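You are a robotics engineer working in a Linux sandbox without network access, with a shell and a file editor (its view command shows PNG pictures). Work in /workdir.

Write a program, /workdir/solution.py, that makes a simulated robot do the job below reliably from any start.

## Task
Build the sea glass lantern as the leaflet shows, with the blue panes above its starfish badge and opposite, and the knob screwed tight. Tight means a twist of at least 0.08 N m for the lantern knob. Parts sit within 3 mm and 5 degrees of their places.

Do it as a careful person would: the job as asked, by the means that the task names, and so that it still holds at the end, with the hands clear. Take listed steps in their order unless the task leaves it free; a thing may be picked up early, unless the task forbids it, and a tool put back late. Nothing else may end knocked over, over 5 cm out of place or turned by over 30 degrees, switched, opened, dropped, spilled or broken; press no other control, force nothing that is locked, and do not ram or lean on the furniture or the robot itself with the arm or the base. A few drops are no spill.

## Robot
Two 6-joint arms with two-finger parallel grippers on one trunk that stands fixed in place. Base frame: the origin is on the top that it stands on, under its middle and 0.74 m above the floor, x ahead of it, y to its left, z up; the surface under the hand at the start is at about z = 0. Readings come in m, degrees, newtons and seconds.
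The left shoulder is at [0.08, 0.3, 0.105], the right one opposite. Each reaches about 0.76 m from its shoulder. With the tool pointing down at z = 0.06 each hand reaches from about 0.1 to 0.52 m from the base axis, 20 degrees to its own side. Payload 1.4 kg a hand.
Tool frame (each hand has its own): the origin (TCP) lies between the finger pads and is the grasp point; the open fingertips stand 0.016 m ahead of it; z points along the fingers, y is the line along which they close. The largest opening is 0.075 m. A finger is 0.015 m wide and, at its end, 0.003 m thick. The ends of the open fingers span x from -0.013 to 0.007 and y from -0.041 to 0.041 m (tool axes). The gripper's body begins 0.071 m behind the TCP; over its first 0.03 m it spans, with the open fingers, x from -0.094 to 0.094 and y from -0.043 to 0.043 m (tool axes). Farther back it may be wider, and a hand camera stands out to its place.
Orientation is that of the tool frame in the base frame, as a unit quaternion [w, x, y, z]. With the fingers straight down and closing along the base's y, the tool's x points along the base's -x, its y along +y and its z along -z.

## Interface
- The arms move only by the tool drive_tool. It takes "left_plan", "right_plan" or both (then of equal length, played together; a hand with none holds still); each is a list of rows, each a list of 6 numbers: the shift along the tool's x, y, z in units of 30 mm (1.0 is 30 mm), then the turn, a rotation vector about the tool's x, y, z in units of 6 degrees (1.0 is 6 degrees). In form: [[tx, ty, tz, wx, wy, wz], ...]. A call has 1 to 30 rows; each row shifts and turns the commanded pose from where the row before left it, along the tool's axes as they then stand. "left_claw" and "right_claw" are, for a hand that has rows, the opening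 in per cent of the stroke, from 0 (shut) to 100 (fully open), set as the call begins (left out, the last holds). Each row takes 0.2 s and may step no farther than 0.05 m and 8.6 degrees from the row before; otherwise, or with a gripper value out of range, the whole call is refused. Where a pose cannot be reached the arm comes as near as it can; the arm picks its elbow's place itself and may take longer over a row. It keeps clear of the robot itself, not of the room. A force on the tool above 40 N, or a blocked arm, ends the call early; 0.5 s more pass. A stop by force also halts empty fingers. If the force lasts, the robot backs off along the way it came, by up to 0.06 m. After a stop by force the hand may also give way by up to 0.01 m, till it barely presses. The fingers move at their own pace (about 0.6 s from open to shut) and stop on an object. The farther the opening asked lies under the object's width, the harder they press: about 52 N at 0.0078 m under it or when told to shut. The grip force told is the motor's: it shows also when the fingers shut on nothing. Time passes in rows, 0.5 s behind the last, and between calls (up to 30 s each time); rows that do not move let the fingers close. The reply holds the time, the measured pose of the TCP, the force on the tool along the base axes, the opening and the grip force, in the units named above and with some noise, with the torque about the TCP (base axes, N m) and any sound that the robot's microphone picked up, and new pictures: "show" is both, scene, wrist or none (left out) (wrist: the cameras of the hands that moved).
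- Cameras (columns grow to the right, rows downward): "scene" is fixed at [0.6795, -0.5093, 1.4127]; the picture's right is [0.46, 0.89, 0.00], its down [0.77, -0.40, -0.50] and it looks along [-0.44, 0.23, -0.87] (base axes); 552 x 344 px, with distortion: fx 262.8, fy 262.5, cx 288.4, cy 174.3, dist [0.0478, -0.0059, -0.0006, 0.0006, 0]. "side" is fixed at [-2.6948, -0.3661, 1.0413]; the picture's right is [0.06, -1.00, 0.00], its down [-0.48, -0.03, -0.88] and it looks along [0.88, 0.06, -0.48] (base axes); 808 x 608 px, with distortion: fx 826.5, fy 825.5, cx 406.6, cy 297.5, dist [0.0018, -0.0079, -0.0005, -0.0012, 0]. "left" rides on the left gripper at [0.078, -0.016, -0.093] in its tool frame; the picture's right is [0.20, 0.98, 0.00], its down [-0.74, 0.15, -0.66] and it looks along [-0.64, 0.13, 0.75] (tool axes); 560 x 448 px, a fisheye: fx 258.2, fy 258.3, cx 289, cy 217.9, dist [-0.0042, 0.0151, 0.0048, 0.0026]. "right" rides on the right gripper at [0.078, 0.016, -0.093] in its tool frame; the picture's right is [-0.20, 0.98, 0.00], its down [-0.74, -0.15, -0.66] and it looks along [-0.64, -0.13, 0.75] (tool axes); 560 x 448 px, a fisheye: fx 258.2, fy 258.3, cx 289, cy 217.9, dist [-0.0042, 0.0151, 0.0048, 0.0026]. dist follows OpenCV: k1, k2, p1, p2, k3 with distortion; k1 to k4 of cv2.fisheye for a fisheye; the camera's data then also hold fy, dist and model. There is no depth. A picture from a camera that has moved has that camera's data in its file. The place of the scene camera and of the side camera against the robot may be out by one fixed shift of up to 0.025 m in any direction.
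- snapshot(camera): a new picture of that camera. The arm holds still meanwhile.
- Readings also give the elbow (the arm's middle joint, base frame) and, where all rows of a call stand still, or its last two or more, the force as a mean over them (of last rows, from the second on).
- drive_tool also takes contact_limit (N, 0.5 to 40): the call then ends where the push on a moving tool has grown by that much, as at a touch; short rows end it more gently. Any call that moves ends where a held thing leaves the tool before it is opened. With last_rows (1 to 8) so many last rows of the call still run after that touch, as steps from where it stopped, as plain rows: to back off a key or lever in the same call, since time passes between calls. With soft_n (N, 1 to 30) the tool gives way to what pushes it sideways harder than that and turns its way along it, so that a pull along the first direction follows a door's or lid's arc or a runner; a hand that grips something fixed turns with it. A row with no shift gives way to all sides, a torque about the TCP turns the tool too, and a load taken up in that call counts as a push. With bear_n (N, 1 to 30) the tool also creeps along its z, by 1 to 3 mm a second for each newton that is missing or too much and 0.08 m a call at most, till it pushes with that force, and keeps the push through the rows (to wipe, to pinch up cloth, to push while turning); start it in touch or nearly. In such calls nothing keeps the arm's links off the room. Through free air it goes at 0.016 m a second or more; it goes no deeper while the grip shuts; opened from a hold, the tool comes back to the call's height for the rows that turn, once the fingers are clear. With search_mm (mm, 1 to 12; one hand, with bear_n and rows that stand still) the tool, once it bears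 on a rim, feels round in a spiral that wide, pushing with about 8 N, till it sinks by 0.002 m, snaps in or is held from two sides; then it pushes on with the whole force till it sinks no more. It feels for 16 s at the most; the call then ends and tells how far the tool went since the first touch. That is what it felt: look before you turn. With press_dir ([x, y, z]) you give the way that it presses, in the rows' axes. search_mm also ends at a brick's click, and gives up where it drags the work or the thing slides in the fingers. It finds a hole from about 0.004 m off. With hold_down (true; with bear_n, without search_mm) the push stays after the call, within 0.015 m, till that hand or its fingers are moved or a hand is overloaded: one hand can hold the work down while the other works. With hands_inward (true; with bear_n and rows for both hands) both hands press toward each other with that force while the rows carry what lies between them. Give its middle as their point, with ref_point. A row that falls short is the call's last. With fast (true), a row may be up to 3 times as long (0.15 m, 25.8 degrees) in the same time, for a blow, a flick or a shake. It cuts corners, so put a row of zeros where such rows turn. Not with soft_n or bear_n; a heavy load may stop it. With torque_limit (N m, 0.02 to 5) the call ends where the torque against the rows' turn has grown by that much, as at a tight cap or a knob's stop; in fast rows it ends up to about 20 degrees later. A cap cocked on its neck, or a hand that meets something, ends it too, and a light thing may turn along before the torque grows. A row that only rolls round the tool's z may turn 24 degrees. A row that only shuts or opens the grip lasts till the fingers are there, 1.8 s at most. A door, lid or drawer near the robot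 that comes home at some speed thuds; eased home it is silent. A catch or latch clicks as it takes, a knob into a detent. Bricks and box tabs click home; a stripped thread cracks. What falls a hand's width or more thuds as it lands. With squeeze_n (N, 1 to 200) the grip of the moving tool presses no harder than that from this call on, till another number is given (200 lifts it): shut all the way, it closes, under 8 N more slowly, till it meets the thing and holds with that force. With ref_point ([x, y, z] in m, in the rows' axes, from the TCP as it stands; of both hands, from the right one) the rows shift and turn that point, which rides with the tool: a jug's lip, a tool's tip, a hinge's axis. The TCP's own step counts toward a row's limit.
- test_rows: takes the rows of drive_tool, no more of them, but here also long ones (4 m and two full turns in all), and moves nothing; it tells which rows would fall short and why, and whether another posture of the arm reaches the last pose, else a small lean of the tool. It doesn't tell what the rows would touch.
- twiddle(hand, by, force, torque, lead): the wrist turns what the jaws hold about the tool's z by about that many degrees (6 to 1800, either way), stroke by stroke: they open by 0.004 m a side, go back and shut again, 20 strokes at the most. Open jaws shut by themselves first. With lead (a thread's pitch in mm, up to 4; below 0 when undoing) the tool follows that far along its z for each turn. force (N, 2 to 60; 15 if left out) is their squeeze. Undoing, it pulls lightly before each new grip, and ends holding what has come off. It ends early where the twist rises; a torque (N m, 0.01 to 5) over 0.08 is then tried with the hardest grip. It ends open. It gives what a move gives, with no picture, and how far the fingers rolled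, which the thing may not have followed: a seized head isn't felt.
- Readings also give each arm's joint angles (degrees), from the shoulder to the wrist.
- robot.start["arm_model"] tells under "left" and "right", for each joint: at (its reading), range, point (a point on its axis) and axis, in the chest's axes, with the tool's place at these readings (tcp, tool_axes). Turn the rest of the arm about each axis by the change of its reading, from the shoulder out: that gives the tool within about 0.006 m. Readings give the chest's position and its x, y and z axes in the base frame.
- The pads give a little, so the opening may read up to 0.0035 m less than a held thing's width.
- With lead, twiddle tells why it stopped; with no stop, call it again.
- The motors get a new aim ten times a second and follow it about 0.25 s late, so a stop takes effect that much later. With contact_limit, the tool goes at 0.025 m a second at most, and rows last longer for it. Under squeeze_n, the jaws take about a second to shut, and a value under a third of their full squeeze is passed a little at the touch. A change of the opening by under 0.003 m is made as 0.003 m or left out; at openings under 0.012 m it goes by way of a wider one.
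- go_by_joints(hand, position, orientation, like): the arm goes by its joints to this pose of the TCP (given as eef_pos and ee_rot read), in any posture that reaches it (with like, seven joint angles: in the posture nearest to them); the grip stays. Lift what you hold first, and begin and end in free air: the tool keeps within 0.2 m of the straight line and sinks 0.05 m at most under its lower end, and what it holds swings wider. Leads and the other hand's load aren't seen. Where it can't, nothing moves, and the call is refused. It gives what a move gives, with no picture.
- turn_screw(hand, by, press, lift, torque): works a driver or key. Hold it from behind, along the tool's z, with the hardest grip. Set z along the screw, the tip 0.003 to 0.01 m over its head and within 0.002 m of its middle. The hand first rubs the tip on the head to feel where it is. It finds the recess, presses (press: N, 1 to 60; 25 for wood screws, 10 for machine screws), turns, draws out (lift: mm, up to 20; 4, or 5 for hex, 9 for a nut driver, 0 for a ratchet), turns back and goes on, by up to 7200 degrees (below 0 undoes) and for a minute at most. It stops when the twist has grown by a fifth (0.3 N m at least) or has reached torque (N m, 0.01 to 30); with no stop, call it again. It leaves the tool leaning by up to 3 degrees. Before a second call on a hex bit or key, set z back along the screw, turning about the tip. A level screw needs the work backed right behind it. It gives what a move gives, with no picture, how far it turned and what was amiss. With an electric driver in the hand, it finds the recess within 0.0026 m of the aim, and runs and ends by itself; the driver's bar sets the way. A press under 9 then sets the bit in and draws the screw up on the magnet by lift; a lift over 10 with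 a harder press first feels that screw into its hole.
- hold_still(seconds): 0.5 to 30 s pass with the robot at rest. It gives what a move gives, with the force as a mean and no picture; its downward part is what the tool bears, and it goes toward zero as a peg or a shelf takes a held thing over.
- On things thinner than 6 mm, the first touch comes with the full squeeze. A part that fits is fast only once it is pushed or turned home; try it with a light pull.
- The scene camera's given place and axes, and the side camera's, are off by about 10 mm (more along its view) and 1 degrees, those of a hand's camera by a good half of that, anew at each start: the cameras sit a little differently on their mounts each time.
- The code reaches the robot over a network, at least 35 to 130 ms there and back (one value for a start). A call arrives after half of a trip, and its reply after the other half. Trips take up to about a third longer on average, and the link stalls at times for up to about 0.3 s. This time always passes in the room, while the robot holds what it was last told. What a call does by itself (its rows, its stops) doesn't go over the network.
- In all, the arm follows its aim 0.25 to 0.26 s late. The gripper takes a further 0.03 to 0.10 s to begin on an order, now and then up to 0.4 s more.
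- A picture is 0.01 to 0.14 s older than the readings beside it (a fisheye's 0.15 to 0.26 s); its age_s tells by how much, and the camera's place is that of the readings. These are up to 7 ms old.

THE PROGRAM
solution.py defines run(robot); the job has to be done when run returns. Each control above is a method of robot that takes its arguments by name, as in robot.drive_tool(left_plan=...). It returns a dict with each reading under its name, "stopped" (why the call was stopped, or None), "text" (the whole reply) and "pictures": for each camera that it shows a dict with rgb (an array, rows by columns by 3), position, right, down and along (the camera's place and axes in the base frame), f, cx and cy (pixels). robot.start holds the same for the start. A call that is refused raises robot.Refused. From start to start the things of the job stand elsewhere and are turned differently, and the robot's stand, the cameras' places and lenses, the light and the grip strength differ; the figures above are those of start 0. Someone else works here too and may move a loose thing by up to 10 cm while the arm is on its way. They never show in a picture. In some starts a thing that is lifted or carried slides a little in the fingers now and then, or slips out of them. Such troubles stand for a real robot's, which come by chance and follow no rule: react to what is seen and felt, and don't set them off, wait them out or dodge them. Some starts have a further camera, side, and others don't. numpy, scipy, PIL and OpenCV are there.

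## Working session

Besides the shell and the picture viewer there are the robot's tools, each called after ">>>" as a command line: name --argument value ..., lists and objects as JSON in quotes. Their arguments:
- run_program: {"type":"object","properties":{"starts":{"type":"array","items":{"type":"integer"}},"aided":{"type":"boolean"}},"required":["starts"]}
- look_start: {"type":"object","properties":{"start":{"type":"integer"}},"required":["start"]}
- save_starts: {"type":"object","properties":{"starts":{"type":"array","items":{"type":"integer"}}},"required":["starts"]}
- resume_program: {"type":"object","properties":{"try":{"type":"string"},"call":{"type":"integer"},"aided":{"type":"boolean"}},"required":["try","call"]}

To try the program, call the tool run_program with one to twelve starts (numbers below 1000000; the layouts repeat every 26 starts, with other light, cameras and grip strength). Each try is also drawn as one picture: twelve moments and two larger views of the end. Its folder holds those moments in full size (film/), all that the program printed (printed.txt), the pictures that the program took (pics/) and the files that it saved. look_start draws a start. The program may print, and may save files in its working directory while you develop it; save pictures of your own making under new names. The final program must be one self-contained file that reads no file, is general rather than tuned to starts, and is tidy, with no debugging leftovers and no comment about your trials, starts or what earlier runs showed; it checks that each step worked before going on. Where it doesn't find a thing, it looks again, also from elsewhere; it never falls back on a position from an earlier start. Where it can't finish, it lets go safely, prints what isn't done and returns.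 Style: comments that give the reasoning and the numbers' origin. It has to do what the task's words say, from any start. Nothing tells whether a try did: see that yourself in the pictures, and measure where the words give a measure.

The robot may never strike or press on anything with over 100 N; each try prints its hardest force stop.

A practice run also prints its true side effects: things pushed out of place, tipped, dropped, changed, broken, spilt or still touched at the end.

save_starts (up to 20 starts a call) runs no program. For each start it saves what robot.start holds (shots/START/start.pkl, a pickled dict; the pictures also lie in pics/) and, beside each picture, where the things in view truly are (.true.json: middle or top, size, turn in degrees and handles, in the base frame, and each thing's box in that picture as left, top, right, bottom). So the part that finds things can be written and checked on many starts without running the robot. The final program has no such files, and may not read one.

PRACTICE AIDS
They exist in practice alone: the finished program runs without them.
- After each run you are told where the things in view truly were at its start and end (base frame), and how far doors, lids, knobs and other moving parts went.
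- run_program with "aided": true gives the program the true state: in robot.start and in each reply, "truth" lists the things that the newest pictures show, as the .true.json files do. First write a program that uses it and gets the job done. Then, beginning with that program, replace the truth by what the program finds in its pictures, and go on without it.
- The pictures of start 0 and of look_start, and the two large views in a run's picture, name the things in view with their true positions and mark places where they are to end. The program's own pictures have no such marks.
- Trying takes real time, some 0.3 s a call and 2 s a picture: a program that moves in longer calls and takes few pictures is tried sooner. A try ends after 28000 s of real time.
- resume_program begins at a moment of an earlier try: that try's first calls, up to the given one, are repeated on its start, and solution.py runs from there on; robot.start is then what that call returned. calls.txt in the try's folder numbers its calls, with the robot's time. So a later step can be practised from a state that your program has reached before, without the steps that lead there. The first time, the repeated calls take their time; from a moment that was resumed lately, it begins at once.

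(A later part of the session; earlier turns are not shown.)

>>> run_program --starts '[210,213,214,215,216,217,220,221,222,223,225,244]' --aided false

```text
start 210: the program ran to its end; ended at 1036 s after 443 calls; force stops 0; side effects: none; picture: runs/033_start210/film.png
truly, at the start (base frame, m): lantern post middle [0.587, -0.454, 0.069], turned -45.0 degrees; lantern post middle [0.626, -0.414, 0.069], turned -45.0 degrees; lantern post middle [0.666, -0.375, 0.069], turned -45.0 degrees; lantern post middle [0.706, -0.335, 0.069], turned -45.0 degrees; blue mosaic pane middle [0.253, 0.117, 0.055], turned -45.0 degrees; green mosaic pane middle [0.134, -0.001, 0.055], turned -45.0 degrees; green mosaic pane middle [0.214, 0.078, 0.055], turned -45.0 degrees; blue mosaic pane middle [0.174, 0.038, 0.055], turned -45.0 degrees; brass candle holder middle [0.209, -0.063, 0.019], turned -45.0 degrees; battery candle middle [0.229, -0.136, 0.037], turned 149.0 degrees; lantern top frame middle [0.319, -0.004, 0.013], turned -45.0 degrees; lantern roof middle [0.576, -0.265, 0.039], turned -45.0 degrees; lantern knob middle [0.449, -0.337, 0.024], turned -103.0 degrees; lantern base middle [0.398, -0.175, 0.019], turned -45.0 degrees; lantern post board middle [0.578, -0.327, 0.012], turned -45.0 degrees; lantern pane board middle [0.246, 0.006, 0.011], turned -45.0 degrees
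truly, at the end (base frame, m): lantern post middle [0.33, -0.174, 0.075], turned 45.0 degrees; lantern post middle [0.398, -0.242, 0.075], turned 45.0 degrees; lantern post middle [0.398, -0.107, 0.075], turned 45.0 degrees; lantern post middle [0.466, -0.175, 0.075], turned 45.0 degrees; blue mosaic pane middle [0.364, -0.208, 0.079], turned 134.0 degrees; green mosaic pane middle [0.432, -0.209, 0.079], turned -136.0 degrees; green mosaic pane middle [0.365, -0.14, 0.079], turned -136.0 degrees; blue mosaic pane middle [0.433, -0.141, 0.079], turned 134.0 degrees; battery candle middle [0.398, -0.176, 0.065], turned 156.0 degrees; lantern top frame middle [0.398, -0.175, 0.132], turned -46.0 degrees; lantern roof middle [0.398, -0.175, 0.159], turned -47.0 degrees; lantern knob middle [0.398, -0.175, 0.197], turned -75.0 degrees; lantern base middle [0.398, -0.175, 0.019], turned -45.0 degrees; lantern pane board middle [0.246, 0.006, 0.011], turned -45.0 degrees; lantern leaflet middle [0.636, -0.037, 0.133], turned -48.0 degrees; lantern post board middle [0.579, -0.327, 0.012], turned -45.0 degrees

start 213: the program ran to its end; ended at 1022 s after 442 calls; force stops 0; side effects: none; picture: runs/033_start213/film.png
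truly, at the start (base frame, m): lantern post middle [0.605, -0.469, 0.069], turned -42.0 degrees; lantern post middle [0.642, -0.427, 0.069], turned -42.0 degrees; lantern post middle [0.679, -0.386, 0.069], turned -42.0 degrees; lantern post middle [0.717, -0.344, 0.069], turned -42.0 degrees; blue mosaic pane middle [0.265, 0.113, 0.055], turned -47.0 degrees; green mosaic pane middle [0.142, -0.001, 0.055], turned -47.0 degrees; green mosaic pane middle [0.224, 0.075, 0.055], turned -47.0 degrees; blue mosaic pane middle [0.183, 0.037, 0.055], turned -47.0 degrees; brass candle holder middle [0.214, -0.065, 0.019], turned -47.0 degrees; battery candle middle [0.264, -0.119, 0.037], turned -47.0 degrees; lantern top frame middle [0.326, -0.01, 0.013], turned -47.0 degrees; lantern roof middle [0.625, -0.301, 0.039], turned 142.0 degrees; lantern knob middle [0.473, -0.346, 0.024], turned 171.0 degrees; lantern base middle [0.398, -0.175, 0.019], turned -45.0 degrees; lantern post board middle [0.589, -0.343, 0.012], turned -42.0 degrees; lantern pane board middle [0.254, 0.002, 0.011], turned -47.0 degrees
truly, at the end (base frame, m): lantern post middle [0.33, -0.174, 0.075], turned 46.0 degrees; lantern post middle [0.398, -0.242, 0.075], turned 45.0 degrees; lantern post middle [0.398, -0.107, 0.075], turned 45.0 degrees; lantern post middle [0.466, -0.175, 0.075], turned 45.0 degrees; blue mosaic pane middle [0.364, -0.208, 0.079], turned 134.0 degrees; green mosaic pane middle [0.432, -0.209, 0.079], turned -136.0 degrees; green mosaic pane middle [0.365, -0.14, 0.079], turned -136.0 degrees; blue mosaic pane middle [0.432, -0.141, 0.079], turned 134.0 degrees; brass candle holder middle [0.398, -0.174, 0.043], turned -54.0 degrees; battery candle middle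 [0.397, -0.174, 0.065], turned -160.0 degrees; lantern top frame middle [0.398, -0.175, 0.132], turned -46.0 degrees; lantern roof middle [0.398, -0.175, 0.159], turned -137.0 degrees; lantern knob middle [0.398, -0.175, 0.197], turned -170.0 degrees; lantern base middle [0.398, -0.175, 0.019], turned -45.0 degrees; lantern pane board middle [0.254, 0.002, 0.011], turned -47.0 degrees; lantern leaflet middle [0.572, 0.042, 0.133], turned -44.0 degrees

start 214: the program ran to its end; ended at 1042 s after 445 calls; force stops 0; side effects: none; picture: runs/033_start214/film.png
truly, at the start (base frame, m): lantern post middle [0.587, -0.454, 0.069], turned -45.0 degrees; lantern post middle [0.626, -0.414, 0.069], turned -45.0 degrees; lantern post middle [0.666, -0.375, 0.069], turned -45.0 degrees; lantern post middle [0.706, -0.335, 0.069], turned -45.0 degrees; blue mosaic pane middle [0.253, 0.117, 0.055], turned -45.0 degrees; green mosaic pane middle [0.134, -0.001, 0.055], turned -45.0 degrees; green mosaic pane middle [0.214, 0.078, 0.055], turned -45.0 degrees; blue mosaic pane middle [0.174, 0.038, 0.055], turned -45.0 degrees; brass candle holder middle [0.209, -0.063, 0.019], turned -45.0 degrees; battery candle middle [0.26, -0.115, 0.037], turned -45.0 degrees; lantern top frame middle [0.319, -0.004, 0.013], turned -45.0 degrees; lantern roof middle [0.613, -0.291, 0.039], turned 35.0 degrees; lantern knob middle [0.43, -0.337, 0.024], turned -19.0 degrees; lantern base middle [0.398, -0.175, 0.019], turned -45.0 degrees; lantern post board middle [0.578, -0.327, 0.012], turned -45.0 degrees; lantern pane board middle [0.246, 0.006, 0.011], turned -45.0 degrees
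truly, at the end (base frame, m): lantern post middle [0.33, -0.174, 0.075], turned 45.0 degrees; lantern post middle [0.398, -0.243, 0.075], turned 45.0 degrees; lantern post middle [0.398, -0.107, 0.075], turned 45.0 degrees; lantern post middle [0.466, -0.175, 0.075], turned 45.0 degrees; blue mosaic pane middle [0.364, -0.208, 0.079], turned 134.0 degrees; green mosaic pane middle [0.432, -0.209, 0.079], turned -136.0 degrees; green mosaic pane middle [0.365, -0.14, 0.079], turned -136.0 degrees; blue mosaic pane middle [0.433, -0.141, 0.079], turned 134.0 degrees; brass candle holder middle [0.397, -0.175, 0.043], turned 74.0 degrees; battery candle middle [0.397, -0.175, 0.065], turned -154.0 degrees; lantern top frame middle [0.398, -0.175, 0.132], turned -46.0 degrees; lantern roof middle [0.398, -0.175, 0.159], turned 43.0 degrees; lantern knob middle [0.398, -0.175, 0.197], turned -17.0 degrees; lantern base middle [0.398, -0.175, 0.019], turned -45.0 degrees; lantern pane board middle [0.246, 0.006, 0.011], turned -45.0 degrees; lantern post board middle [0.579, -0.327, 0.012], turned -45.0 degrees

start 215: the program ran to its end; ended at 1144 s after 472 calls; force stops 0; side effects: none; picture: runs/033_start215/film.png
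truly, at the start (base frame, m): lantern post middle [0.594, -0.456, 0.069], turned -43.0 degrees; lantern post middle [0.632, -0.415, 0.069], turned -43.0 degrees; lantern post middle [0.67, -0.374, 0.069], turned -43.0 degrees; lantern post middle [0.708, -0.333, 0.069], turned -43.0 degrees; blue mosaic pane middle [0.253, 0.117, 0.055], turned -45.0 degrees; green mosaic pane middle [0.134, -0.001, 0.055], turned -45.0 degrees; green mosaic pane middle [0.214, 0.078, 0.055], turned -45.0 degrees; blue mosaic pane middle [0.174, 0.038, 0.055], turned -45.0 degrees; brass candle holder middle [0.209, -0.063, 0.019], turned -45.0 degrees; battery candle middle [0.26, -0.115, 0.037], turned -45.0 degrees; lantern top frame middle [0.337, -0.005, 0.013], turned -143.0 degrees; lantern roof middle [0.576, -0.268, 0.039], turned -43.0 degrees; lantern knob middle [0.481, -0.398, 0.024], turned -79.0 degrees; lantern base middle [0.398, -0.175, 0.019], turned -45.0 degrees; lantern post board middle [0.58, -0.329, 0.012], turned -43.0 degrees; lantern pane board middle [0.246, 0.006, 0.011], turned -45.0 degrees
truly, at the end (base frame, m): lantern post middle [0.33, -0.174, 0.075], turned 45.0 degrees; lantern post middle [0.398, -0.242, 0.075], turned 45.0 degrees; lantern post middle [0.398, -0.107, 0.075], turned 45.0 degrees; lantern post middle [0.466, -0.175, 0.075], turned 45.0 degrees; blue mosaic pane middle [0.364, -0.208, 0.079], turned 134.0 degrees; green mosaic pane middle [0.432, -0.209, 0.079], turned -136.0 degrees; green mosaic pane middle [0.365, -0.14, 0.079], turned -136.0 degrees; blue mosaic pane middle [0.433, -0.141, 0.079], turned 134.0 degrees; battery candle middle [0.397, -0.175, 0.065], turned -72.0 degrees; lantern top frame middle [0.398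, -0.175, 0.132], turned -136.0 degrees; lantern roof middle [0.398, -0.175, 0.159], turned -47.0 degrees; lantern knob middle [0.398, -0.175, 0.197], turned 34.0 degrees; lantern base middle [0.398, -0.175, 0.019], turned -45.0 degrees; lantern pane board middle [0.246, 0.006, 0.011], turned -45.0 degrees; lantern post board middle [0.581, -0.33, 0.012], turned -43.0 degrees; lantern leaflet middle [0.573, 0.045, 0.133], turned -46.0 degrees

start 216: the program ran to its end; ended at 1109 s after 481 calls; force stops 0; side effects: none; picture: runs/033_start216/film.png
truly, at the start (base frame, m): lantern post middle [0.603, -0.468, 0.069], turned -43.0 degrees; lantern post middle [0.641, -0.427, 0.069], turned -43.0 degrees; lantern post middle [0.679, -0.386, 0.069], turned -43.0 degrees; lantern post middle [0.717, -0.345, 0.069], turned -43.0 degrees; blue mosaic pane middle [0.253, 0.117, 0.055], turned -45.0 degrees; green mosaic pane middle [0.134, -0.001, 0.055], turned -45.0 degrees; green mosaic pane middle [0.214, 0.078, 0.055], turned -45.0 degrees; blue mosaic pane middle [0.174, 0.038, 0.055], turned -45.0 degrees; brass candle holder middle [0.189, -0.084, 0.019], turned 118.0 degrees; battery candle middle [0.291, -0.105, 0.037], turned 138.0 degrees; lantern top frame middle [0.319, -0.004, 0.013], turned -45.0 degrees; lantern roof middle [0.585, -0.28, 0.039], turned -43.0 degrees; lantern knob middle [0.506, -0.386, 0.024], turned 124.0 degrees; lantern base middle [0.398, -0.175, 0.019], turned -45.0 degrees; lantern post board middle [0.59, -0.342, 0.012], turned -43.0 degrees; lantern pane board middle [0.246, 0.006, 0.011], turned -45.0 degrees
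truly, at the end (base frame, m): lantern post middle [0.33, -0.175, 0.075], turned -44.0 degrees; lantern post middle [0.398, -0.242, 0.075], turned 45.0 degrees; lantern post middle [0.398, -0.107, 0.075], turned 45.0 degrees; lantern post middle [0.466, -0.175, 0.075], turned 45.0 degrees; blue mosaic pane middle [0.364, -0.208, 0.079], turned 134.0 degrees; green mosaic pane middle [0.432, -0.209, 0.079], turned -136.0 degrees; green mosaic pane middle [0.365, -0.14, 0.079], turned -136.0 degrees; blue mosaic pane middle [0.433, -0.141, 0.079], turned 134.0 degrees; brass candle holder middle [0.397, -0.175, 0.043], turned 147.0 degrees; battery candle middle [0.396, -0.175, 0.065], turned 130.0 degrees; lantern top frame middle [0.398, -0.175, 0.132], turned -46.0 degrees; lantern roof middle [0.398, -0.175, 0.159], turned -47.0 degrees; lantern knob middle [0.398, -0.175, 0.197], turned 159.0 degrees; lantern base middle [0.398, -0.175, 0.019], turned -45.0 degrees; lantern pane board middle [0.246, 0.006, 0.011], turned -45.0 degrees; lantern post board middle [0.59, -0.342, 0.012], turned -43.0 degrees

start 217: the program ran to its end; ended at 1153 s after 498 calls; force stops 0; side effects: none; picture: runs/033_start217/film.png
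truly, at the start (base frame, m): lantern post middle [0.581, -0.444, 0.069], turned -46.0 degrees; lantern post middle [0.621, -0.406, 0.069], turned -46.0 degrees; lantern post middle [0.661, -0.367, 0.069], turned -46.0 degrees; lantern post middle [0.702, -0.328, 0.069], turned -46.0 degrees; blue mosaic pane middle [0.257, 0.115, 0.055], turned -44.0 degrees; green mosaic pane middle [0.141, -0.007, 0.055], turned -44.0 degrees; green mosaic pane middle [0.219, 0.074, 0.055], turned -44.0 degrees; blue mosaic pane middle [0.18, 0.034, 0.055], turned -44.0 degrees; brass candle holder middle [0.217, -0.066, 0.019], turned -44.0 degrees; battery candle middle [0.272, -0.099, 0.037], turned -123.0 degrees; lantern top frame middle [0.326, -0.005, 0.013], turned -44.0 degrees; lantern roof middle [0.574, -0.255, 0.039], turned -46.0 degrees; lantern knob middle [0.502, -0.357, 0.024], turned 81.0 degrees; lantern base middle [0.398, -0.175, 0.019], turned -45.0 degrees; lantern post board middle [0.575, -0.317, 0.012], turned -46.0 degrees; lantern pane board middle [0.253, 0.003, 0.011], turned -44.0 degrees
truly, at the end (base frame, m): lantern post middle [0.33, -0.174, 0.075], turned 45.0 degrees; lantern post middle [0.398, -0.242, 0.075], turned 45.0 degrees; lantern post middle [0.398, -0.107, 0.075], turned 45.0 degrees; lantern post middle [0.466, -0.175, 0.075], turned 45.0 degrees; blue mosaic pane middle [0.364, -0.208, 0.079], turned 134.0 degrees; green mosaic pane middle [0.432, -0.209, 0.079], turned -136.0 degrees; green mosaic pane middle [0.365, -0.14, 0.079], turned -136.0 degrees; blue mosaic pane middle [0.433, -0.141, 0.079], turned 134.0 degrees; brass candle holder middle [0.398, -0.174, 0.043], turned -1.0 degrees; battery candle middle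 [0.397, -0.174, 0.065], turned 132.0 degrees; lantern top frame middle [0.398, -0.175, 0.132], turned -46.0 degrees; lantern roof middle [0.398, -0.175, 0.159], turned -47.0 degrees; lantern knob middle [0.398, -0.175, 0.197], turned 109.0 degrees; lantern base middle [0.398, -0.175, 0.019], turned -45.0 degrees; lantern pane board middle [0.253, 0.003, 0.011], turned -44.0 degrees; lantern post board middle [0.575, -0.317, 0.012], turned -46.0 degrees

start 220: the program ran to its end; ended at 1082 s after 472 calls; force stops 0; side effects: none; picture: runs/033_start220/film.png
truly, at the start (base frame, m): lantern post middle [0.587, -0.454, 0.069], turned -45.0 degrees; lantern post middle [0.626, -0.414, 0.069], turned -45.0 degrees; lantern post middle [0.666, -0.375, 0.069], turned -45.0 degrees; lantern post middle [0.706, -0.335, 0.069], turned -45.0 degrees; blue mosaic pane middle [0.253, 0.117, 0.055], turned -45.0 degrees; green mosaic pane middle [0.134, -0.001, 0.055], turned -45.0 degrees; green mosaic pane middle [0.214, 0.078, 0.055], turned -45.0 degrees; blue mosaic pane middle [0.174, 0.038, 0.055], turned -45.0 degrees; brass candle holder middle [0.209, -0.063, 0.019], turned -45.0 degrees; battery candle middle [0.254, -0.135, 0.037], turned 96.0 degrees; lantern top frame middle [0.319, -0.004, 0.013], turned -45.0 degrees; lantern roof middle [0.554, -0.261, 0.039], turned 59.0 degrees; lantern knob middle [0.488, -0.4, 0.024], turned -131.0 degrees; lantern base middle [0.398, -0.175, 0.019], turned -45.0 degrees; lantern post board middle [0.578, -0.327, 0.012], turned -45.0 degrees; lantern pane board middle [0.246, 0.006, 0.011], turned -45.0 degrees
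truly, at the end (base frame, m): lantern post middle [0.33, -0.174, 0.075], turned 45.0 degrees; lantern post middle [0.398, -0.243, 0.075], turned 45.0 degrees; lantern post middle [0.398, -0.107, 0.075], turned 45.0 degrees; lantern post middle [0.466, -0.175, 0.075], turned 45.0 degrees; blue mosaic pane middle [0.364, -0.208, 0.079], turned 134.0 degrees; green mosaic pane middle [0.432, -0.209, 0.079], turned -136.0 degrees; green mosaic pane middle [0.365, -0.14, 0.079], turned -136.0 degrees; blue mosaic pane middle [0.432, -0.141, 0.079], turned 134.0 degrees; battery candle middle [0.397, -0.175, 0.065], turned 72.0 degrees; lantern top frame middle [0.398, -0.175, 0.132], turned -46.0 degrees; lantern roof middle [0.398, -0.175, 0.159], turned 43.0 degrees; lantern knob middle [0.398, -0.175, 0.197], turned -157.0 degrees; lantern base middle [0.398, -0.175, 0.019], turned -45.0 degrees; lantern pane board middle [0.246, 0.006, 0.011], turned -45.0 degrees; lantern post board middle [0.579, -0.327, 0.012], turned -45.0 degrees; lantern leaflet middle [0.647, -0.042, 0.133], turned -44.0 degrees

start 221: the program ran to its end; ended at 1074 s after 471 calls; force stops 0; side effects: none; picture: runs/033_start221/film.png
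truly, at the start (base frame, m): lantern post middle [0.593, -0.456, 0.069], turned -41.0 degrees; lantern post middle [0.63, -0.413, 0.069], turned -41.0 degrees; lantern post middle [0.667, -0.371, 0.069], turned -41.0 degrees; lantern post middle [0.704, -0.329, 0.069], turned -41.0 degrees; blue mosaic pane middle [0.253, 0.117, 0.055], turned -45.0 degrees; green mosaic pane middle [0.134, -0.001, 0.055], turned -45.0 degrees; green mosaic pane middle [0.214, 0.078, 0.055], turned -45.0 degrees; blue mosaic pane middle [0.174, 0.038, 0.055], turned -45.0 degrees; brass candle holder middle [0.226, -0.051, 0.019], turned -130.0 degrees; battery candle middle [0.177, -0.093, 0.037], turned 47.0 degrees; lantern top frame middle [0.319, -0.004, 0.013], turned -45.0 degrees; lantern roof middle [0.57, -0.268, 0.039], turned -41.0 degrees; lantern knob middle [0.443, -0.367, 0.024], turned -88.0 degrees; lantern base middle [0.398, -0.175, 0.019], turned -45.0 degrees; lantern post board middle [0.576, -0.329, 0.012], turned -41.0 degrees; lantern pane board middle [0.246, 0.006, 0.011], turned -45.0 degrees
truly, at the end (base frame, m): lantern post middle [0.33, -0.174, 0.075], turned 45.0 degrees; lantern post middle [0.398, -0.242, 0.075], turned 45.0 degrees; lantern post middle [0.398, -0.107, 0.075], turned 45.0 degrees; lantern post middle [0.466, -0.175, 0.075], turned 45.0 degrees; blue mosaic pane middle [0.364, -0.208, 0.079], turned 134.0 degrees; green mosaic pane middle [0.432, -0.209, 0.079], turned -136.0 degrees; green mosaic pane middle [0.365, -0.14, 0.079], turned -136.0 degrees; blue mosaic pane middle [0.433, -0.141, 0.079], turned 134.0 degrees; brass candle holder middle [0.398, -0.174, 0.043], turned 170.0 degrees; battery candle middle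 [0.397, -0.174, 0.065], turned -15.0 degrees; lantern top frame middle [0.398, -0.175, 0.132], turned -46.0 degrees; lantern roof middle [0.398, -0.175, 0.159], turned -47.0 degrees; lantern knob middle [0.398, -0.175, 0.197], turned -136.0 degrees; lantern base middle [0.398, -0.175, 0.019], turned -45.0 degrees; lantern pane board middle [0.246, 0.006, 0.011], turned -45.0 degrees; lantern post board middle [0.576, -0.329, 0.012], turned -41.0 degrees

start 222: the program ran to its end; ended at 1060 s after 462 calls; force stops 0; side effects: none; picture: runs/033_start222/film.png
truly, at the start (base frame, m): lantern post middle [0.587, -0.454, 0.069], turned -45.0 degrees; lantern post middle [0.626, -0.414, 0.069], turned -45.0 degrees; lantern post middle [0.666, -0.375, 0.069], turned -45.0 degrees; lantern post middle [0.706, -0.335, 0.069], turned -45.0 degrees; blue mosaic pane middle [0.253, 0.117, 0.055], turned -45.0 degrees; green mosaic pane middle [0.134, -0.001, 0.055], turned -45.0 degrees; green mosaic pane middle [0.214, 0.078, 0.055], turned -45.0 degrees; blue mosaic pane middle [0.174, 0.038, 0.055], turned -45.0 degrees; brass candle holder middle [0.209, -0.063, 0.019], turned -45.0 degrees; battery candle middle [0.269, -0.102, 0.037], turned 126.0 degrees; lantern top frame middle [0.319, -0.004, 0.013], turned -45.0 degrees; lantern roof middle [0.602, -0.264, 0.039], turned -134.0 degrees; lantern knob middle [0.46, -0.366, 0.024], turned 141.0 degrees; lantern base middle [0.398, -0.175, 0.019], turned -45.0 degrees; lantern post board middle [0.578, -0.327, 0.012], turned -45.0 degrees; lantern pane board middle [0.246, 0.006, 0.011], turned -45.0 degrees
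truly, at the end (base frame, m): lantern post middle [0.33, -0.174, 0.075], turned 45.0 degrees; lantern post middle [0.398, -0.242, 0.075], turned 45.0 degrees; lantern post middle [0.398, -0.107, 0.075], turned 45.0 degrees; lantern post middle [0.466, -0.175, 0.075], turned 45.0 degrees; blue mosaic pane middle [0.364, -0.208, 0.079], turned 134.0 degrees; green mosaic pane middle [0.432, -0.209, 0.079], turned -136.0 degrees; green mosaic pane middle [0.365, -0.14, 0.079], turned -136.0 degrees; blue mosaic pane middle [0.433, -0.141, 0.079], turned 134.0 degrees; brass candle holder middle [0.397, -0.175, 0.043], turned -54.0 degrees; battery candle middle [0.397, -0.174, 0.065], turned 41.0 degrees; lantern top frame middle [0.398, -0.175, 0.132], turned -46.0 degrees; lantern roof middle [0.398, -0.175, 0.159], turned -137.0 degrees; lantern knob middle [0.398, -0.175, 0.197], turned 88.0 degrees; lantern base middle [0.398, -0.175, 0.019], turned -45.0 degrees; lantern pane board middle [0.247, 0.006, 0.011], turned -45.0 degrees; lantern post board middle [0.579, -0.327, 0.012], turned -45.0 degrees

start 223: the program ran to its end; ended at 1053 s after 472 calls; force stops 0; side effects: none; picture: runs/033_start223/film.png
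truly, at the start (base frame, m): lantern post middle [0.587, -0.454, 0.069], turned -45.0 degrees; lantern post middle [0.626, -0.414, 0.069], turned -45.0 degrees; lantern post middle [0.666, -0.375, 0.069], turned -45.0 degrees; lantern post middle [0.706, -0.335, 0.069], turned -45.0 degrees; blue mosaic pane middle [0.253, 0.117, 0.055], turned -45.0 degrees; green mosaic pane middle [0.134, -0.001, 0.055], turned -45.0 degrees; green mosaic pane middle [0.214, 0.078, 0.055], turned -45.0 degrees; blue mosaic pane middle [0.174, 0.038, 0.055], turned -45.0 degrees; brass candle holder middle [0.209, -0.063, 0.019], turned -45.0 degrees; battery candle middle [0.26, -0.095, 0.037], turned -50.0 degrees; lantern top frame middle [0.319, -0.004, 0.013], turned -45.0 degrees; lantern roof middle [0.576, -0.265, 0.039], turned -45.0 degrees; lantern knob middle [0.474, -0.325, 0.024], turned -123.0 degrees; lantern base middle [0.398, -0.175, 0.019], turned -45.0 degrees; lantern post board middle [0.578, -0.327, 0.012], turned -45.0 degrees; lantern pane board middle [0.246, 0.006, 0.011], turned -45.0 degrees
truly, at the end (base frame, m): lantern post middle [0.33, -0.174, 0.075], turned 45.0 degrees; lantern post middle [0.398, -0.243, 0.075], turned 45.0 degrees; lantern post middle [0.398, -0.107, 0.075], turned 45.0 degrees; lantern post middle [0.466, -0.175, 0.075], turned 45.0 degrees; blue mosaic pane middle [0.364, -0.208, 0.079], turned 134.0 degrees; green mosaic pane middle [0.432, -0.209, 0.079], turned -136.0 degrees; green mosaic pane middle [0.365, -0.14, 0.079], turned -136.0 degrees; blue mosaic pane middle [0.433, -0.141, 0.079], turned 134.0 degrees; brass candle holder middle [0.398, -0.174, 0.043], turned -67.0 degrees; battery candle middle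 [0.398, -0.174, 0.065], turned -174.0 degrees; lantern top frame middle [0.398, -0.175, 0.132], turned -46.0 degrees; lantern roof middle [0.398, -0.175, 0.159], turned -47.0 degrees; lantern knob middle [0.398, -0.175, 0.197], turned -113.0 degrees; lantern base middle [0.398, -0.175, 0.019], turned -45.0 degrees; lantern pane board middle [0.246, 0.006, 0.011], turned -45.0 degrees; lantern post board middle [0.579, -0.327, 0.012], turned -45.0 degrees

start 225: the program ran to its end; ended at 1035 s after 445 calls; force stops 0; side effects: none; picture: runs/033_start225/film.png
truly, at the start (base frame, m): lantern post middle [0.587, -0.454, 0.069], turned -45.0 degrees; lantern post middle [0.626, -0.414, 0.069], turned -45.0 degrees; lantern post middle [0.666, -0.375, 0.069], turned -45.0 degrees; lantern post middle [0.706, -0.335, 0.069], turned -45.0 degrees; blue mosaic pane middle [0.253, 0.117, 0.055], turned -45.0 degrees; green mosaic pane middle [0.134, -0.001, 0.055], turned -45.0 degrees; green mosaic pane middle [0.214, 0.078, 0.055], turned -45.0 degrees; blue mosaic pane middle [0.174, 0.038, 0.055], turned -45.0 degrees; brass candle holder middle [0.209, -0.063, 0.019], turned -45.0 degrees; battery candle middle [0.26, -0.115, 0.037], turned -45.0 degrees; lantern top frame middle [0.337, -0.013, 0.013], turned -49.0 degrees; lantern roof middle [0.6, -0.283, 0.039], turned -41.0 degrees; lantern knob middle [0.445, -0.319, 0.024], turned -20.0 degrees; lantern base middle [0.398, -0.175, 0.019], turned -45.0 degrees; lantern post board middle [0.578, -0.327, 0.012], turned -45.0 degrees; lantern pane board middle [0.246, 0.006, 0.011], turned -45.0 degrees
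truly, at the end (base frame, m): lantern post middle [0.33, -0.174, 0.075], turned 45.0 degrees; lantern post middle [0.398, -0.243, 0.075], turned 45.0 degrees; lantern post middle [0.398, -0.107, 0.075], turned 45.0 degrees; lantern post middle [0.466, -0.175, 0.075], turned 45.0 degrees; blue mosaic pane middle [0.364, -0.208, 0.079], turned 134.0 degrees; green mosaic pane middle [0.432, -0.209, 0.079], turned -136.0 degrees; green mosaic pane middle [0.365, -0.14, 0.079], turned -136.0 degrees; blue mosaic pane middle [0.433, -0.141, 0.079], turned 134.0 degrees; brass candle holder middle [0.397, -0.174, 0.043], turned -10.0 degrees; battery candle middle [0.397, -0.174, 0.065], turned -89.0 degrees; lantern top frame middle [0.398, -0.175, 0.132], turned -46.0 degrees; lantern roof middle [0.398, -0.175, 0.159], turned -47.0 degrees; lantern knob middle [0.398, -0.175, 0.197], turned -33.0 degrees; lantern base middle [0.398, -0.175, 0.019], turned -45.0 degrees; lantern pane board middle [0.246, 0.006, 0.011], turned -45.0 degrees; lantern leaflet middle [0.543, 0.055, 0.133], turned -42.0 degrees

start 244: the program ran to its end; ended at 1118 s after 472 calls; force stops 0; side effects: none; picture: runs/033_start244/film.png
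truly, at the start (base frame, m): lantern post middle [0.587, -0.454, 0.069], turned -45.0 degrees; lantern post middle [0.626, -0.414, 0.069], turned -45.0 degrees; lantern post middle [0.666, -0.375, 0.069], turned -45.0 degrees; lantern post middle [0.706, -0.335, 0.069], turned -45.0 degrees; blue mosaic pane middle [0.253, 0.117, 0.055], turned -45.0 degrees; green mosaic pane middle [0.134, -0.001, 0.055], turned -45.0 degrees; green mosaic pane middle [0.214, 0.078, 0.055], turned -45.0 degrees; blue mosaic pane middle [0.174, 0.038, 0.055], turned -45.0 degrees; brass candle holder middle [0.209, -0.063, 0.019], turned -45.0 degrees; battery candle middle [0.26, -0.115, 0.037], turned -45.0 degrees; lantern top frame middle [0.303, -0.006, 0.013], turned 132.0 degrees; lantern roof middle [0.576, -0.265, 0.039], turned -45.0 degrees; lantern knob middle [0.407, -0.398, 0.016], turned -76.0 degrees; lantern base middle [0.398, -0.175, 0.019], turned -45.0 degrees; lantern post board middle [0.578, -0.327, 0.012], turned -45.0 degrees; blue glass chamber middle [0.462, -0.359, -0.144], turned -20.0 degrees
truly, at the end (base frame, m): lantern post middle [0.33, -0.174, 0.075], turned 46.0 degrees; lantern post middle [0.398, -0.242, 0.075], turned 45.0 degrees; lantern post middle [0.398, -0.107, 0.075], turned 45.0 degrees; lantern post middle [0.466, -0.175, 0.075], turned 45.0 degrees; blue mosaic pane middle [0.364, -0.208, 0.079], turned 134.0 degrees; green mosaic pane middle [0.432, -0.209, 0.079], turned -136.0 degrees; green mosaic pane middle [0.365, -0.14, 0.079], turned -136.0 degrees; blue mosaic pane middle [0.433, -0.141, 0.079], turned 134.0 degrees; brass candle holder middle [0.398, -0.174, 0.043], turned -47.0 degrees; battery candle middle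 [0.398, -0.173, 0.065], turned -157.0 degrees; lantern top frame middle [0.398, -0.175, 0.132], turned 134.0 degrees; lantern roof middle [0.398, -0.175, 0.159], turned -47.0 degrees; lantern knob middle [0.398, -0.175, 0.197], turned -160.0 degrees; lantern base middle [0.398, -0.175, 0.019], turned -45.0 degrees; lantern pane board middle [0.246, 0.006, 0.011], turned -45.0 degrees; lantern post board middle [0.579, -0.327, 0.012], turned -45.0 degrees
```

```bash
cd /workdir && cp -r src old/src_ctx12 && python sum.py 033 | cut -c1-260; cat runs/033_*/printed.txt
```

```text
210(L2) t1036:  hol can posx2 pos pos pos pan pan pan pan fra roo kno DONE strokes 22 last 0.08/2.7 0.08/2.4 0.31/2.2 0.35/2.2
213(L5) t1022:  hol can pos pos pos pos pan pan pan pan fra roo kno DONE strokes 22 last 0.07/2.6 0.07/2.2 0.29/2.0 0.3/2.0
214(L6) t1042:  hol can pos posx2 pos pos pan pan pan pan fra roo kno DONE strokes 22 last 0.04/2.6 0.07/2.2 0.46/2.0 0.41/1.9
215(L7) t1144:  hol can pos posx2 pos pos pan pan pan pan fra roo kno [#276 knob is not where it was] DONE strokes 22 last 0.03/2.5 0.07/2.1 0.72/2.0 0.48/1.8
216(L8) t1109:  hol can pos pos pos pos [#116 post slipped out of fingers] {post moved 111.4 tilt 88 at [0.231, -0.196, 0.013]}(rest)x2 pan pan pan pan fra roo kno DONE strokes 22 last 0.04/2.5 0.08/2.2 0.22/1.9 0.34/1.8
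217(L9) t1153:  hol can pos pos pos pos pan pan pan pan [#230 it does not sit in its place] fra roo knox2 DONE strokes 22 last 0.06/2.6 0.08/2.3 0.3/2.1 0.31/2.0
220(L12) t1082:  hol can pos posx2 pos pos pan pan pan pan fra roo knox3 DONE strokes 22 last 0.08/2.6 0.08/2.3 0.18/2.2 0.37/2.0
221(L13) t1074:  hol can posx2 pos pos pos pan pan pan pan fra roo knox3 DONE strokes 23 last 0.07/2.3 0.09/2.0 0.55/1.7 0.67/1.7
222(L14) t1060:  hol can posx2 pos posx2 pos pan pan pan pan fra roo kno DONE strokes 22 last 0.05/2.6 0.06/2.2 0.69/1.9 0.46/1.8
223(L15) t1053:  hol can pos posx2 pos pos pan pan panx2 pan fra roo knox3 DONE strokes 22 last 0.07/2.6 0.06/2.3 0.22/2.0 0.75/2.0
225(L17) t1035:  hol can posx2 pos pos pos pan pan pan pan fra roo kno DONE strokes 22 last 0.05/2.5 0.07/2.2 0.2/2.1 0.37/2.0
244(L10) t1118:  hol can pos posx2 pos pos pan pan pan pan fra roo kno(rest)x2 DONE strokes 22 last 0.01/2.4 0.1/2.1 0.47/2.0 0.58/1.9
```

```bash
cd /workdir && cat src/c_view.py src/f_chain.py; sed -n 1,40p src/g_fit.py
```

```text
# ----------------------------------------------------------------------------------------------
# Pictures of a hand's fisheye camera.
# ----------------------------------------------------------------------------------------------

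# Each colour's mean and spread in warmth, (R - B) / max, and in greenness, (G - (R + B) / 2) / max,
# in a picture balanced so that the lantern base's top is white.
COLOURS = {
    "pale": [(0.0, 0.09, 0.0, 0.04)],
    "cream": [(0.11, 0.08, 0.02, 0.035)],
    "slate": [(-0.12, 0.16, 0.0, 0.04)],
    "wood": [(0.28, 0.07, 0.03, 0.025)],
    "brass": [(0.72, 0.2, 0.09, 0.07), (0.33, 0.12, 0.135, 0.04)],      # dull, and shining
    "flame": [(0.48, 0.12, 0.04, 0.04)],
    "teal": [(-0.3, 0.1, 0.135, 0.05)],
    "blue": [(-0.5, 0.25, -0.03, 0.06)],
    "green": [(0.05, 0.12, 0.33, 0.15)],
}
COLOURS["glass"] = COLOURS["blue"] + COLOURS["green"]


class Picture:
    def __init__(self, data):
        self.focal = np.array([data["f"], data.get("fy", data["f"])])
        self.centre = np.array([data["cx"], data["cy"]])
        self.dist = np.array(data["dist"], float)
        self.rgb = np.asarray(data["rgb"], np.float32)[..., :3]
        # Edges are sought in brightness and two colour differences. Shading and wood grain
        # hardly show in the latter, so they count a little more.
        mix = np.array([[0.3, 0.5, 0.2], [0.9, -0.9, 0], [0.45, 0.45, -0.9]], np.float32)
        self.channels = self.rgb @ mix.T
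        rows, columns = np.indices(self.rgb.shape[:2])
        lit = cv2.blur(self.rgb.max(2), (3, 3)) > 12
        rim = np.hypot(columns - self.centre[0], rows - self.centre[1]) > 0.95 * self.focal[0]
        self.valid = cv2.erode((lit | ~rim).astype(np.uint8), np.ones((7, 7), np.uint8),
                               borderValue=0, borderType=cv2.BORDER_CONSTANT)

    def colours(self, white):
        """How well each pixel agrees with each of the colours, from 0 to 1."""
        r, g, b = np.moveaxis(cv2.GaussianBlur(self.rgb, (0, 0), 0.8) / np.float32(white), 2, 0)
        top = np.maximum(np.maximum(r, g), b) + 1e-3
        warm, green = (r - b) / top, (g - (r + b) / 2) / top
        return np.stack([np.max([np.exp(-0.5 * (((warm - w) / dw) ** 2 + ((green - n) / dn) ** 2) ** 2 / 3)
                                 for w, dw, n, dn in kinds], 0) for kinds in COLOURS.values()], 2)

    def project(self, X):
        """Pixels of points given in the camera's axes."""
        r = np.hypot(X[..., 0], X[..., 1]) + 1e-12
        t = np.minimum(np.arctan2(r, X[..., 2]), 1.6)
        t2, k = t * t, self.dist
        scale = t * (1 + t2 * (k[0] + t2 * (k[1] + t2 * (k[2] + t2 * k[3])))) / r
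        return self.centre + self.focal * X[..., :2] * scale[..., None]

    def rays(self, pixels):
        xy = (np.asarray(pixels, float) - self.centre) / self.focal
        d = np.linalg.norm(xy, axis=-1) + 1e-12
        t, k = d, self.dist
        for _ in range(8):
            t2 = t * t
            t = d / (1 + t2 * (k[0] + t2 * (k[1] + t2 * (k[2] + t2 * k[3]))))
        return np.concatenate([xy * (np.sin(t) / d)[..., None], np.cos(t)[..., None]], -1)

    def at(self, image, pixels):
        """The image's values at the nearest pixels; zero outside."""
        x, y = np.rint(pixels[..., 0]).astype(int), np.rint(pixels[..., 1]).astype(int)
        inside = (x >= 0) & (y >= 0) & (x < image.shape[1]) & (y < image.shape[0])
        values = image[np.where(inside, y, 0), np.where(inside, x, 0)]
        values[~inside] = 0
        return values

    def peaks(self, pixels, normals, dark, reach):
        """The sharpest steps within `reach` pixels across each edge point: their offsets and
        their strengths (0 to 1). A step of the wrong sense counts as none."""
        across = np.arange(-2 * reach - 3, 2 * reach + 4) / 2
        total = 0
        for along in (-1.2, 0, 1.2):
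            spots = (pixels + along * normals[:, ::-1] * (1, -1))[:, None] \
                + across[:, None] * normals[:, None]
            total = total + cv2.remap(self.channels, spots.astype(np.float32), None,
                                      cv2.INTER_CUBIC, borderMode=cv2.BORDER_REPLICATE)
        kernel = np.array([[-0.5, -1.5, -2, 0, 2, 1.5, 0.5]], np.float32) / 19.5
        change = cv2.filter2D(total, -1, kernel)[:, 3:-3]           # grey levels per pixel
        size = np.where(change[..., 0] * dark[:, None] > 0, 0, np.linalg.norm(change, axis=2))
        before, top, after = size[:, :-2], size[:, 1:-1], size[:, 2:]
        where = across[4:-4] + 0.25 * (before - after) / np.minimum(before - 2 * top + after, -1e-6)
        # Grain gives steps of about 1.5; a plain edge gives 5 to 40.
        strength = ((top > before) & (top >= after)) * np.clip((top - 1.5) / (top + 5), 0, 1)
        best = np.argsort(-strength, 1)[:, :2 + reach // 3]
        return (np.take_along_axis(a, best, 1).astype(np.float32)
                for a in (where.clip(-reach, reach), strength))


# ----------------------------------------------------------------------------------------------
# The arm's chain. "Read" joint angles are the motors'; "true" ones include the arm's faults.
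# ----------------------------------------------------------------------------------------------

def reading_pose(reply, hand):
    w, x, y, z = reply[hand + "_ee_rot"]
    return pose(reply[hand + "_eef_pos"], Rotation.from_quat([x, y, z, w]).as_matrix())


class Chain:
    def __init__(self, start, hand):
        model, chest = start["arm_model"][hand], np.array(start["chest position"])
        self.hand = hand
        self.used = [k for k, (low, high) in enumerate(model["range"]) if high > low]
        self.zero, self.limits, axes, points = (np.array(model[key], float)[self.used]
                                                for key in ("at", "range", "axis", "point"))
        self.axes, self.points = unit(axes), points + chest
        self.tool = pose(model["tcp"] + chest,
                         Rotation.from_matrix(np.transpose(model["tool_axes"])).as_matrix())
        self.screws = np.zeros((6, 4, 4))
        self.screws[:, :3, :3] = np.cross(np.eye(3), self.axes[:, None])
        self.screws[:, :3, 3] = np.cross(self.points, self.axes)

    def links(self, q, mount=np.eye(4)):
        """For joint angles (..., 6): the tool's pose, and each joint's point and axis."""
        a = ((q - self.zero) * DEG)[..., None, None]
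        T = np.eye(4) + np.sin(a) * self.screws + (1 - np.cos(a)) * (self.screws @ self.screws)
        T[..., 0, :, :] = mount @ T[..., 0, :, :]
        for k in range(1, 6):
            T[..., k, :, :] = T[..., k - 1, :, :] @ T[..., k, :, :]
        points = (T[..., :3, :3] @ self.points[..., None])[..., 0] + T[..., :3, 3]
        return T[..., 5, :, :] @ self.tool, points, (T[..., :3, :3] @ self.axes[..., None])[..., 0]

    def jacobian(self, q, mount=np.eye(4)):
        """The tool's pose, and its shift and turn along the table's axes per degree."""
        T, points, axes = self.links(q, mount)
        J = np.concatenate([np.cross(axes, T[..., None, :3, 3] - points), axes], -1)
        return T, np.swapaxes(J, -1, -2) * DEG

    def solve(self, targets, q, mount=np.eye(4), limits=None):
        """Joint angles for a stack of poses, from a first guess, and which poses were reached."""
        low, high = (self.limits if limits is None else limits).T
        q = np.broadcast_to(q, (len(targets), 6)).copy()
        scale = np.array([1, 1, 1, 0.2, 0.2, 0.2])      # a turn counts by the hand's length
        active = np.arange(len(q))
        for _ in range(25):
            T, J = self.jacobian(q[active], mount)
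            turn = targets[active, :3, :3] @ np.swapaxes(T[:, :3, :3], 1, 2)
            miss = np.c_[targets[active, :3, 3] - T[:, :3, 3], rotvec(turn)] * scale
            far = np.abs(miss).max(1) > 0.02 * MM
            active, miss, J = active[far], miss[far], J[far] * scale[:, None]
            if not len(active):
                break
            Jt = np.swapaxes(J, 1, 2)
            step = np.linalg.solve(Jt @ J + 1e-9 * np.eye(6), Jt @ miss[..., None])[..., 0]
            step *= 25 / np.maximum(np.abs(step).max(1, keepdims=True), 25)
            q[active] = np.clip(q[active] + step, low, high)
        return q, ~np.isin(np.arange(len(q)), active)

    def read(self, reply):
        """The joint angles, sharpened by the tool's pose, which is told with finer digits."""
        q = np.array(reply[self.hand + "_joint angles"])[self.used]
        T, J = self.jacobian(q)
        told = reading_pose(reply, self.hand)
        miss = np.r_[told[:3, 3] - T[:3, 3], rotvec(told[:3, :3] @ T[:3, :3].T)]
        W = np.linalg.inv(spread(0.1, 0.05))
        return q + np.linalg.solve(J.T @ W @ J + np.eye(6) / 0.05 ** 2, J.T @ W @ miss)


class Tool:
    """The tool's true frame. Its unknowns: the twist of the arm's mount; for each joint an offset,
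    a scale error and a sag under gravity; and a rest that changes as the joints move (play)."""
    PLAY = np.array([0.1, 0.1, 0.12, 0.15, 0.15, 0.15])     # degrees

    def __init__(self, belief, chain, q):
        self.belief, self.chain, self.q = belief, chain, q
        self.mount, self.faults = np.eye(4), np.zeros(24)
        self.foot = pose(chain.points[0])
        sigma = np.r_[[1.8] * 6, [0.3] * 6, 0, 0.1, 0.12, 0.4, 0.4, 0, self.PLAY]
        self.slot = belief.add(self, block_diag(spread(3, 0.7), np.diag(sigma ** 2)))
        self.known = None

    def nudge(self, step):
        self.mount = self.mount @ self.foot @ from_twist(step[:6]) @ inv(self.foot)
        self.faults = self.faults + step[6:]
        self.known = None

    def terms(self, q):
        """What each of a joint's four faults is multiplied with: (..., 4, 6)."""
        T, points, axes = self.chain.links(q)
        # Rough masses: 1 kg at the elbow, 0.6 kg at the wrist, 1.1 kg in the hand.
        masses = [(1.0, points[..., 2, :], 2), (0.6, points[..., 3, :], 3),
                  (1.1, apply(T, (-0.044, 0, -0.12)), 6)]
        torque = sum(9.8 * m * np.cross(axes, at[..., None, :] - points)[..., 2] * (np.arange(6) < n)
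                     for m, at, n in masses)
        one = np.ones_like(torque)
        return np.stack([one, (q - self.chain.zero) * DEG, -torque, one], -2)

    def bend(self, q):
        """True minus read joint angles."""
        return (self.terms(q) * self.faults.reshape(4, 6)).sum(-2)

    def stand_at(self, q):
        """The joints now read q. The play is forgotten over some 15 degrees of travel."""
        keep = np.exp(-np.abs(q - self.q) / 15 - np.abs(q - self.q).max() / 60)
        play = slice(self.slot.stop - 6, self.slot.stop)
        P = self.belief.cov
        P[play, :] *= keep[:, None]
        P[:, play] *= keep
        P[play, play] += np.diag((1 - keep ** 2) * self.PLAY ** 2)
        self.faults[-6:] *= keep
        self.q, self.known = q, None

    def pose_at(self, q):
        return self.chain.links(q + self.bend(q), self.mount)[0]

    def pose(self):
        if self.known is None:
            self.known = self.pose_at(self.q)
        return self.known

    def gain(self):
        T, J = self.chain.jacobian(self.q + self.bend(self.q), self.mount)
        J = block_diag(T[:3, :3].T, T[:3, :3].T) @ J
        H = np.zeros((6, len(self.belief.cov)))
        H[:, self.slot] = np.hstack([adjoint(inv(T) @ self.mount @ self.foot)]
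                                    + [J * term for term in self.terms(self.q)])
        return H


# ----------------------------------------------------------------------------------------------
# Fitting a shape's edges to a picture.
# ----------------------------------------------------------------------------------------------

class Outline:
    """The edge points of a shape that a picture shows, with the shape at pose T in the camera's
    axes and `others` (shape, pose) standing in the way."""

    def __init__(self, picture, shape, T, others):
        eye = inv(T)[:3, 3]
        points, tangents, dark, line = shape.edges(eye)
        X = apply(T, points)
        keep = np.flatnonzero(picture.at(picture.valid, picture.project(X)))
        keep = keep[shape.shows(eye, points[keep], line[keep])]
        for other, place in others:
            if len(keep):
                back = inv(place)
                keep = keep[~other.hides(back[:3, 3], apply(back, X[keep]), 0.4 * MM)]
        pixels = picture.project(X[keep])
        # Pixels per metre along each of the shape's axes.
        slope = np.stack([picture.project(X[keep] + 1e-6 * T[:3, k]) - pixels
                          for k in range(3)], 2) / 1e-6
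        along = (slope @ tangents[keep, :, None])[..., 0]
        scale = picture.focal[0] / np.linalg.norm(X[keep], axis=1)
        sideways = np.linalg.norm(along, axis=1) > 0.3 * scale      # not seen end on
        keep, slope, along = keep[sideways], slope[sideways], unit(along[sideways])
        self.points, self.tangents, self.line = points[keep], tangents[keep], line[keep]
        self.pixels, self.normals = pixels[sideways], np.c_[-along[:, 1], along[:, 0]]
        across = (self.normals[:, None] @ slope)[:, 0]
        self.dark = np.sign((across * dark[keep]).sum(1))
        self.slope = np.c_[across, np.cross(self.points, across)]     # pixels per twist
        # The points of one edge share their errors, so a long edge counts as a few points.
        self.weight = (3 / np.maximum(np.bincount(self.line)[self.line], 3)) ** 0.7
        # Two edges side by side blur into one, which lies at neither's place.
        apart = self.pixels[:, None] - self.pixels
        self.crowded = ((self.line[:, None] != self.line)
                        & (np.abs(self.normals @ self.normals.T) > 0.95)
                        & (np.abs(apart @ self.normals[..., None])[..., 0] < 3)
```

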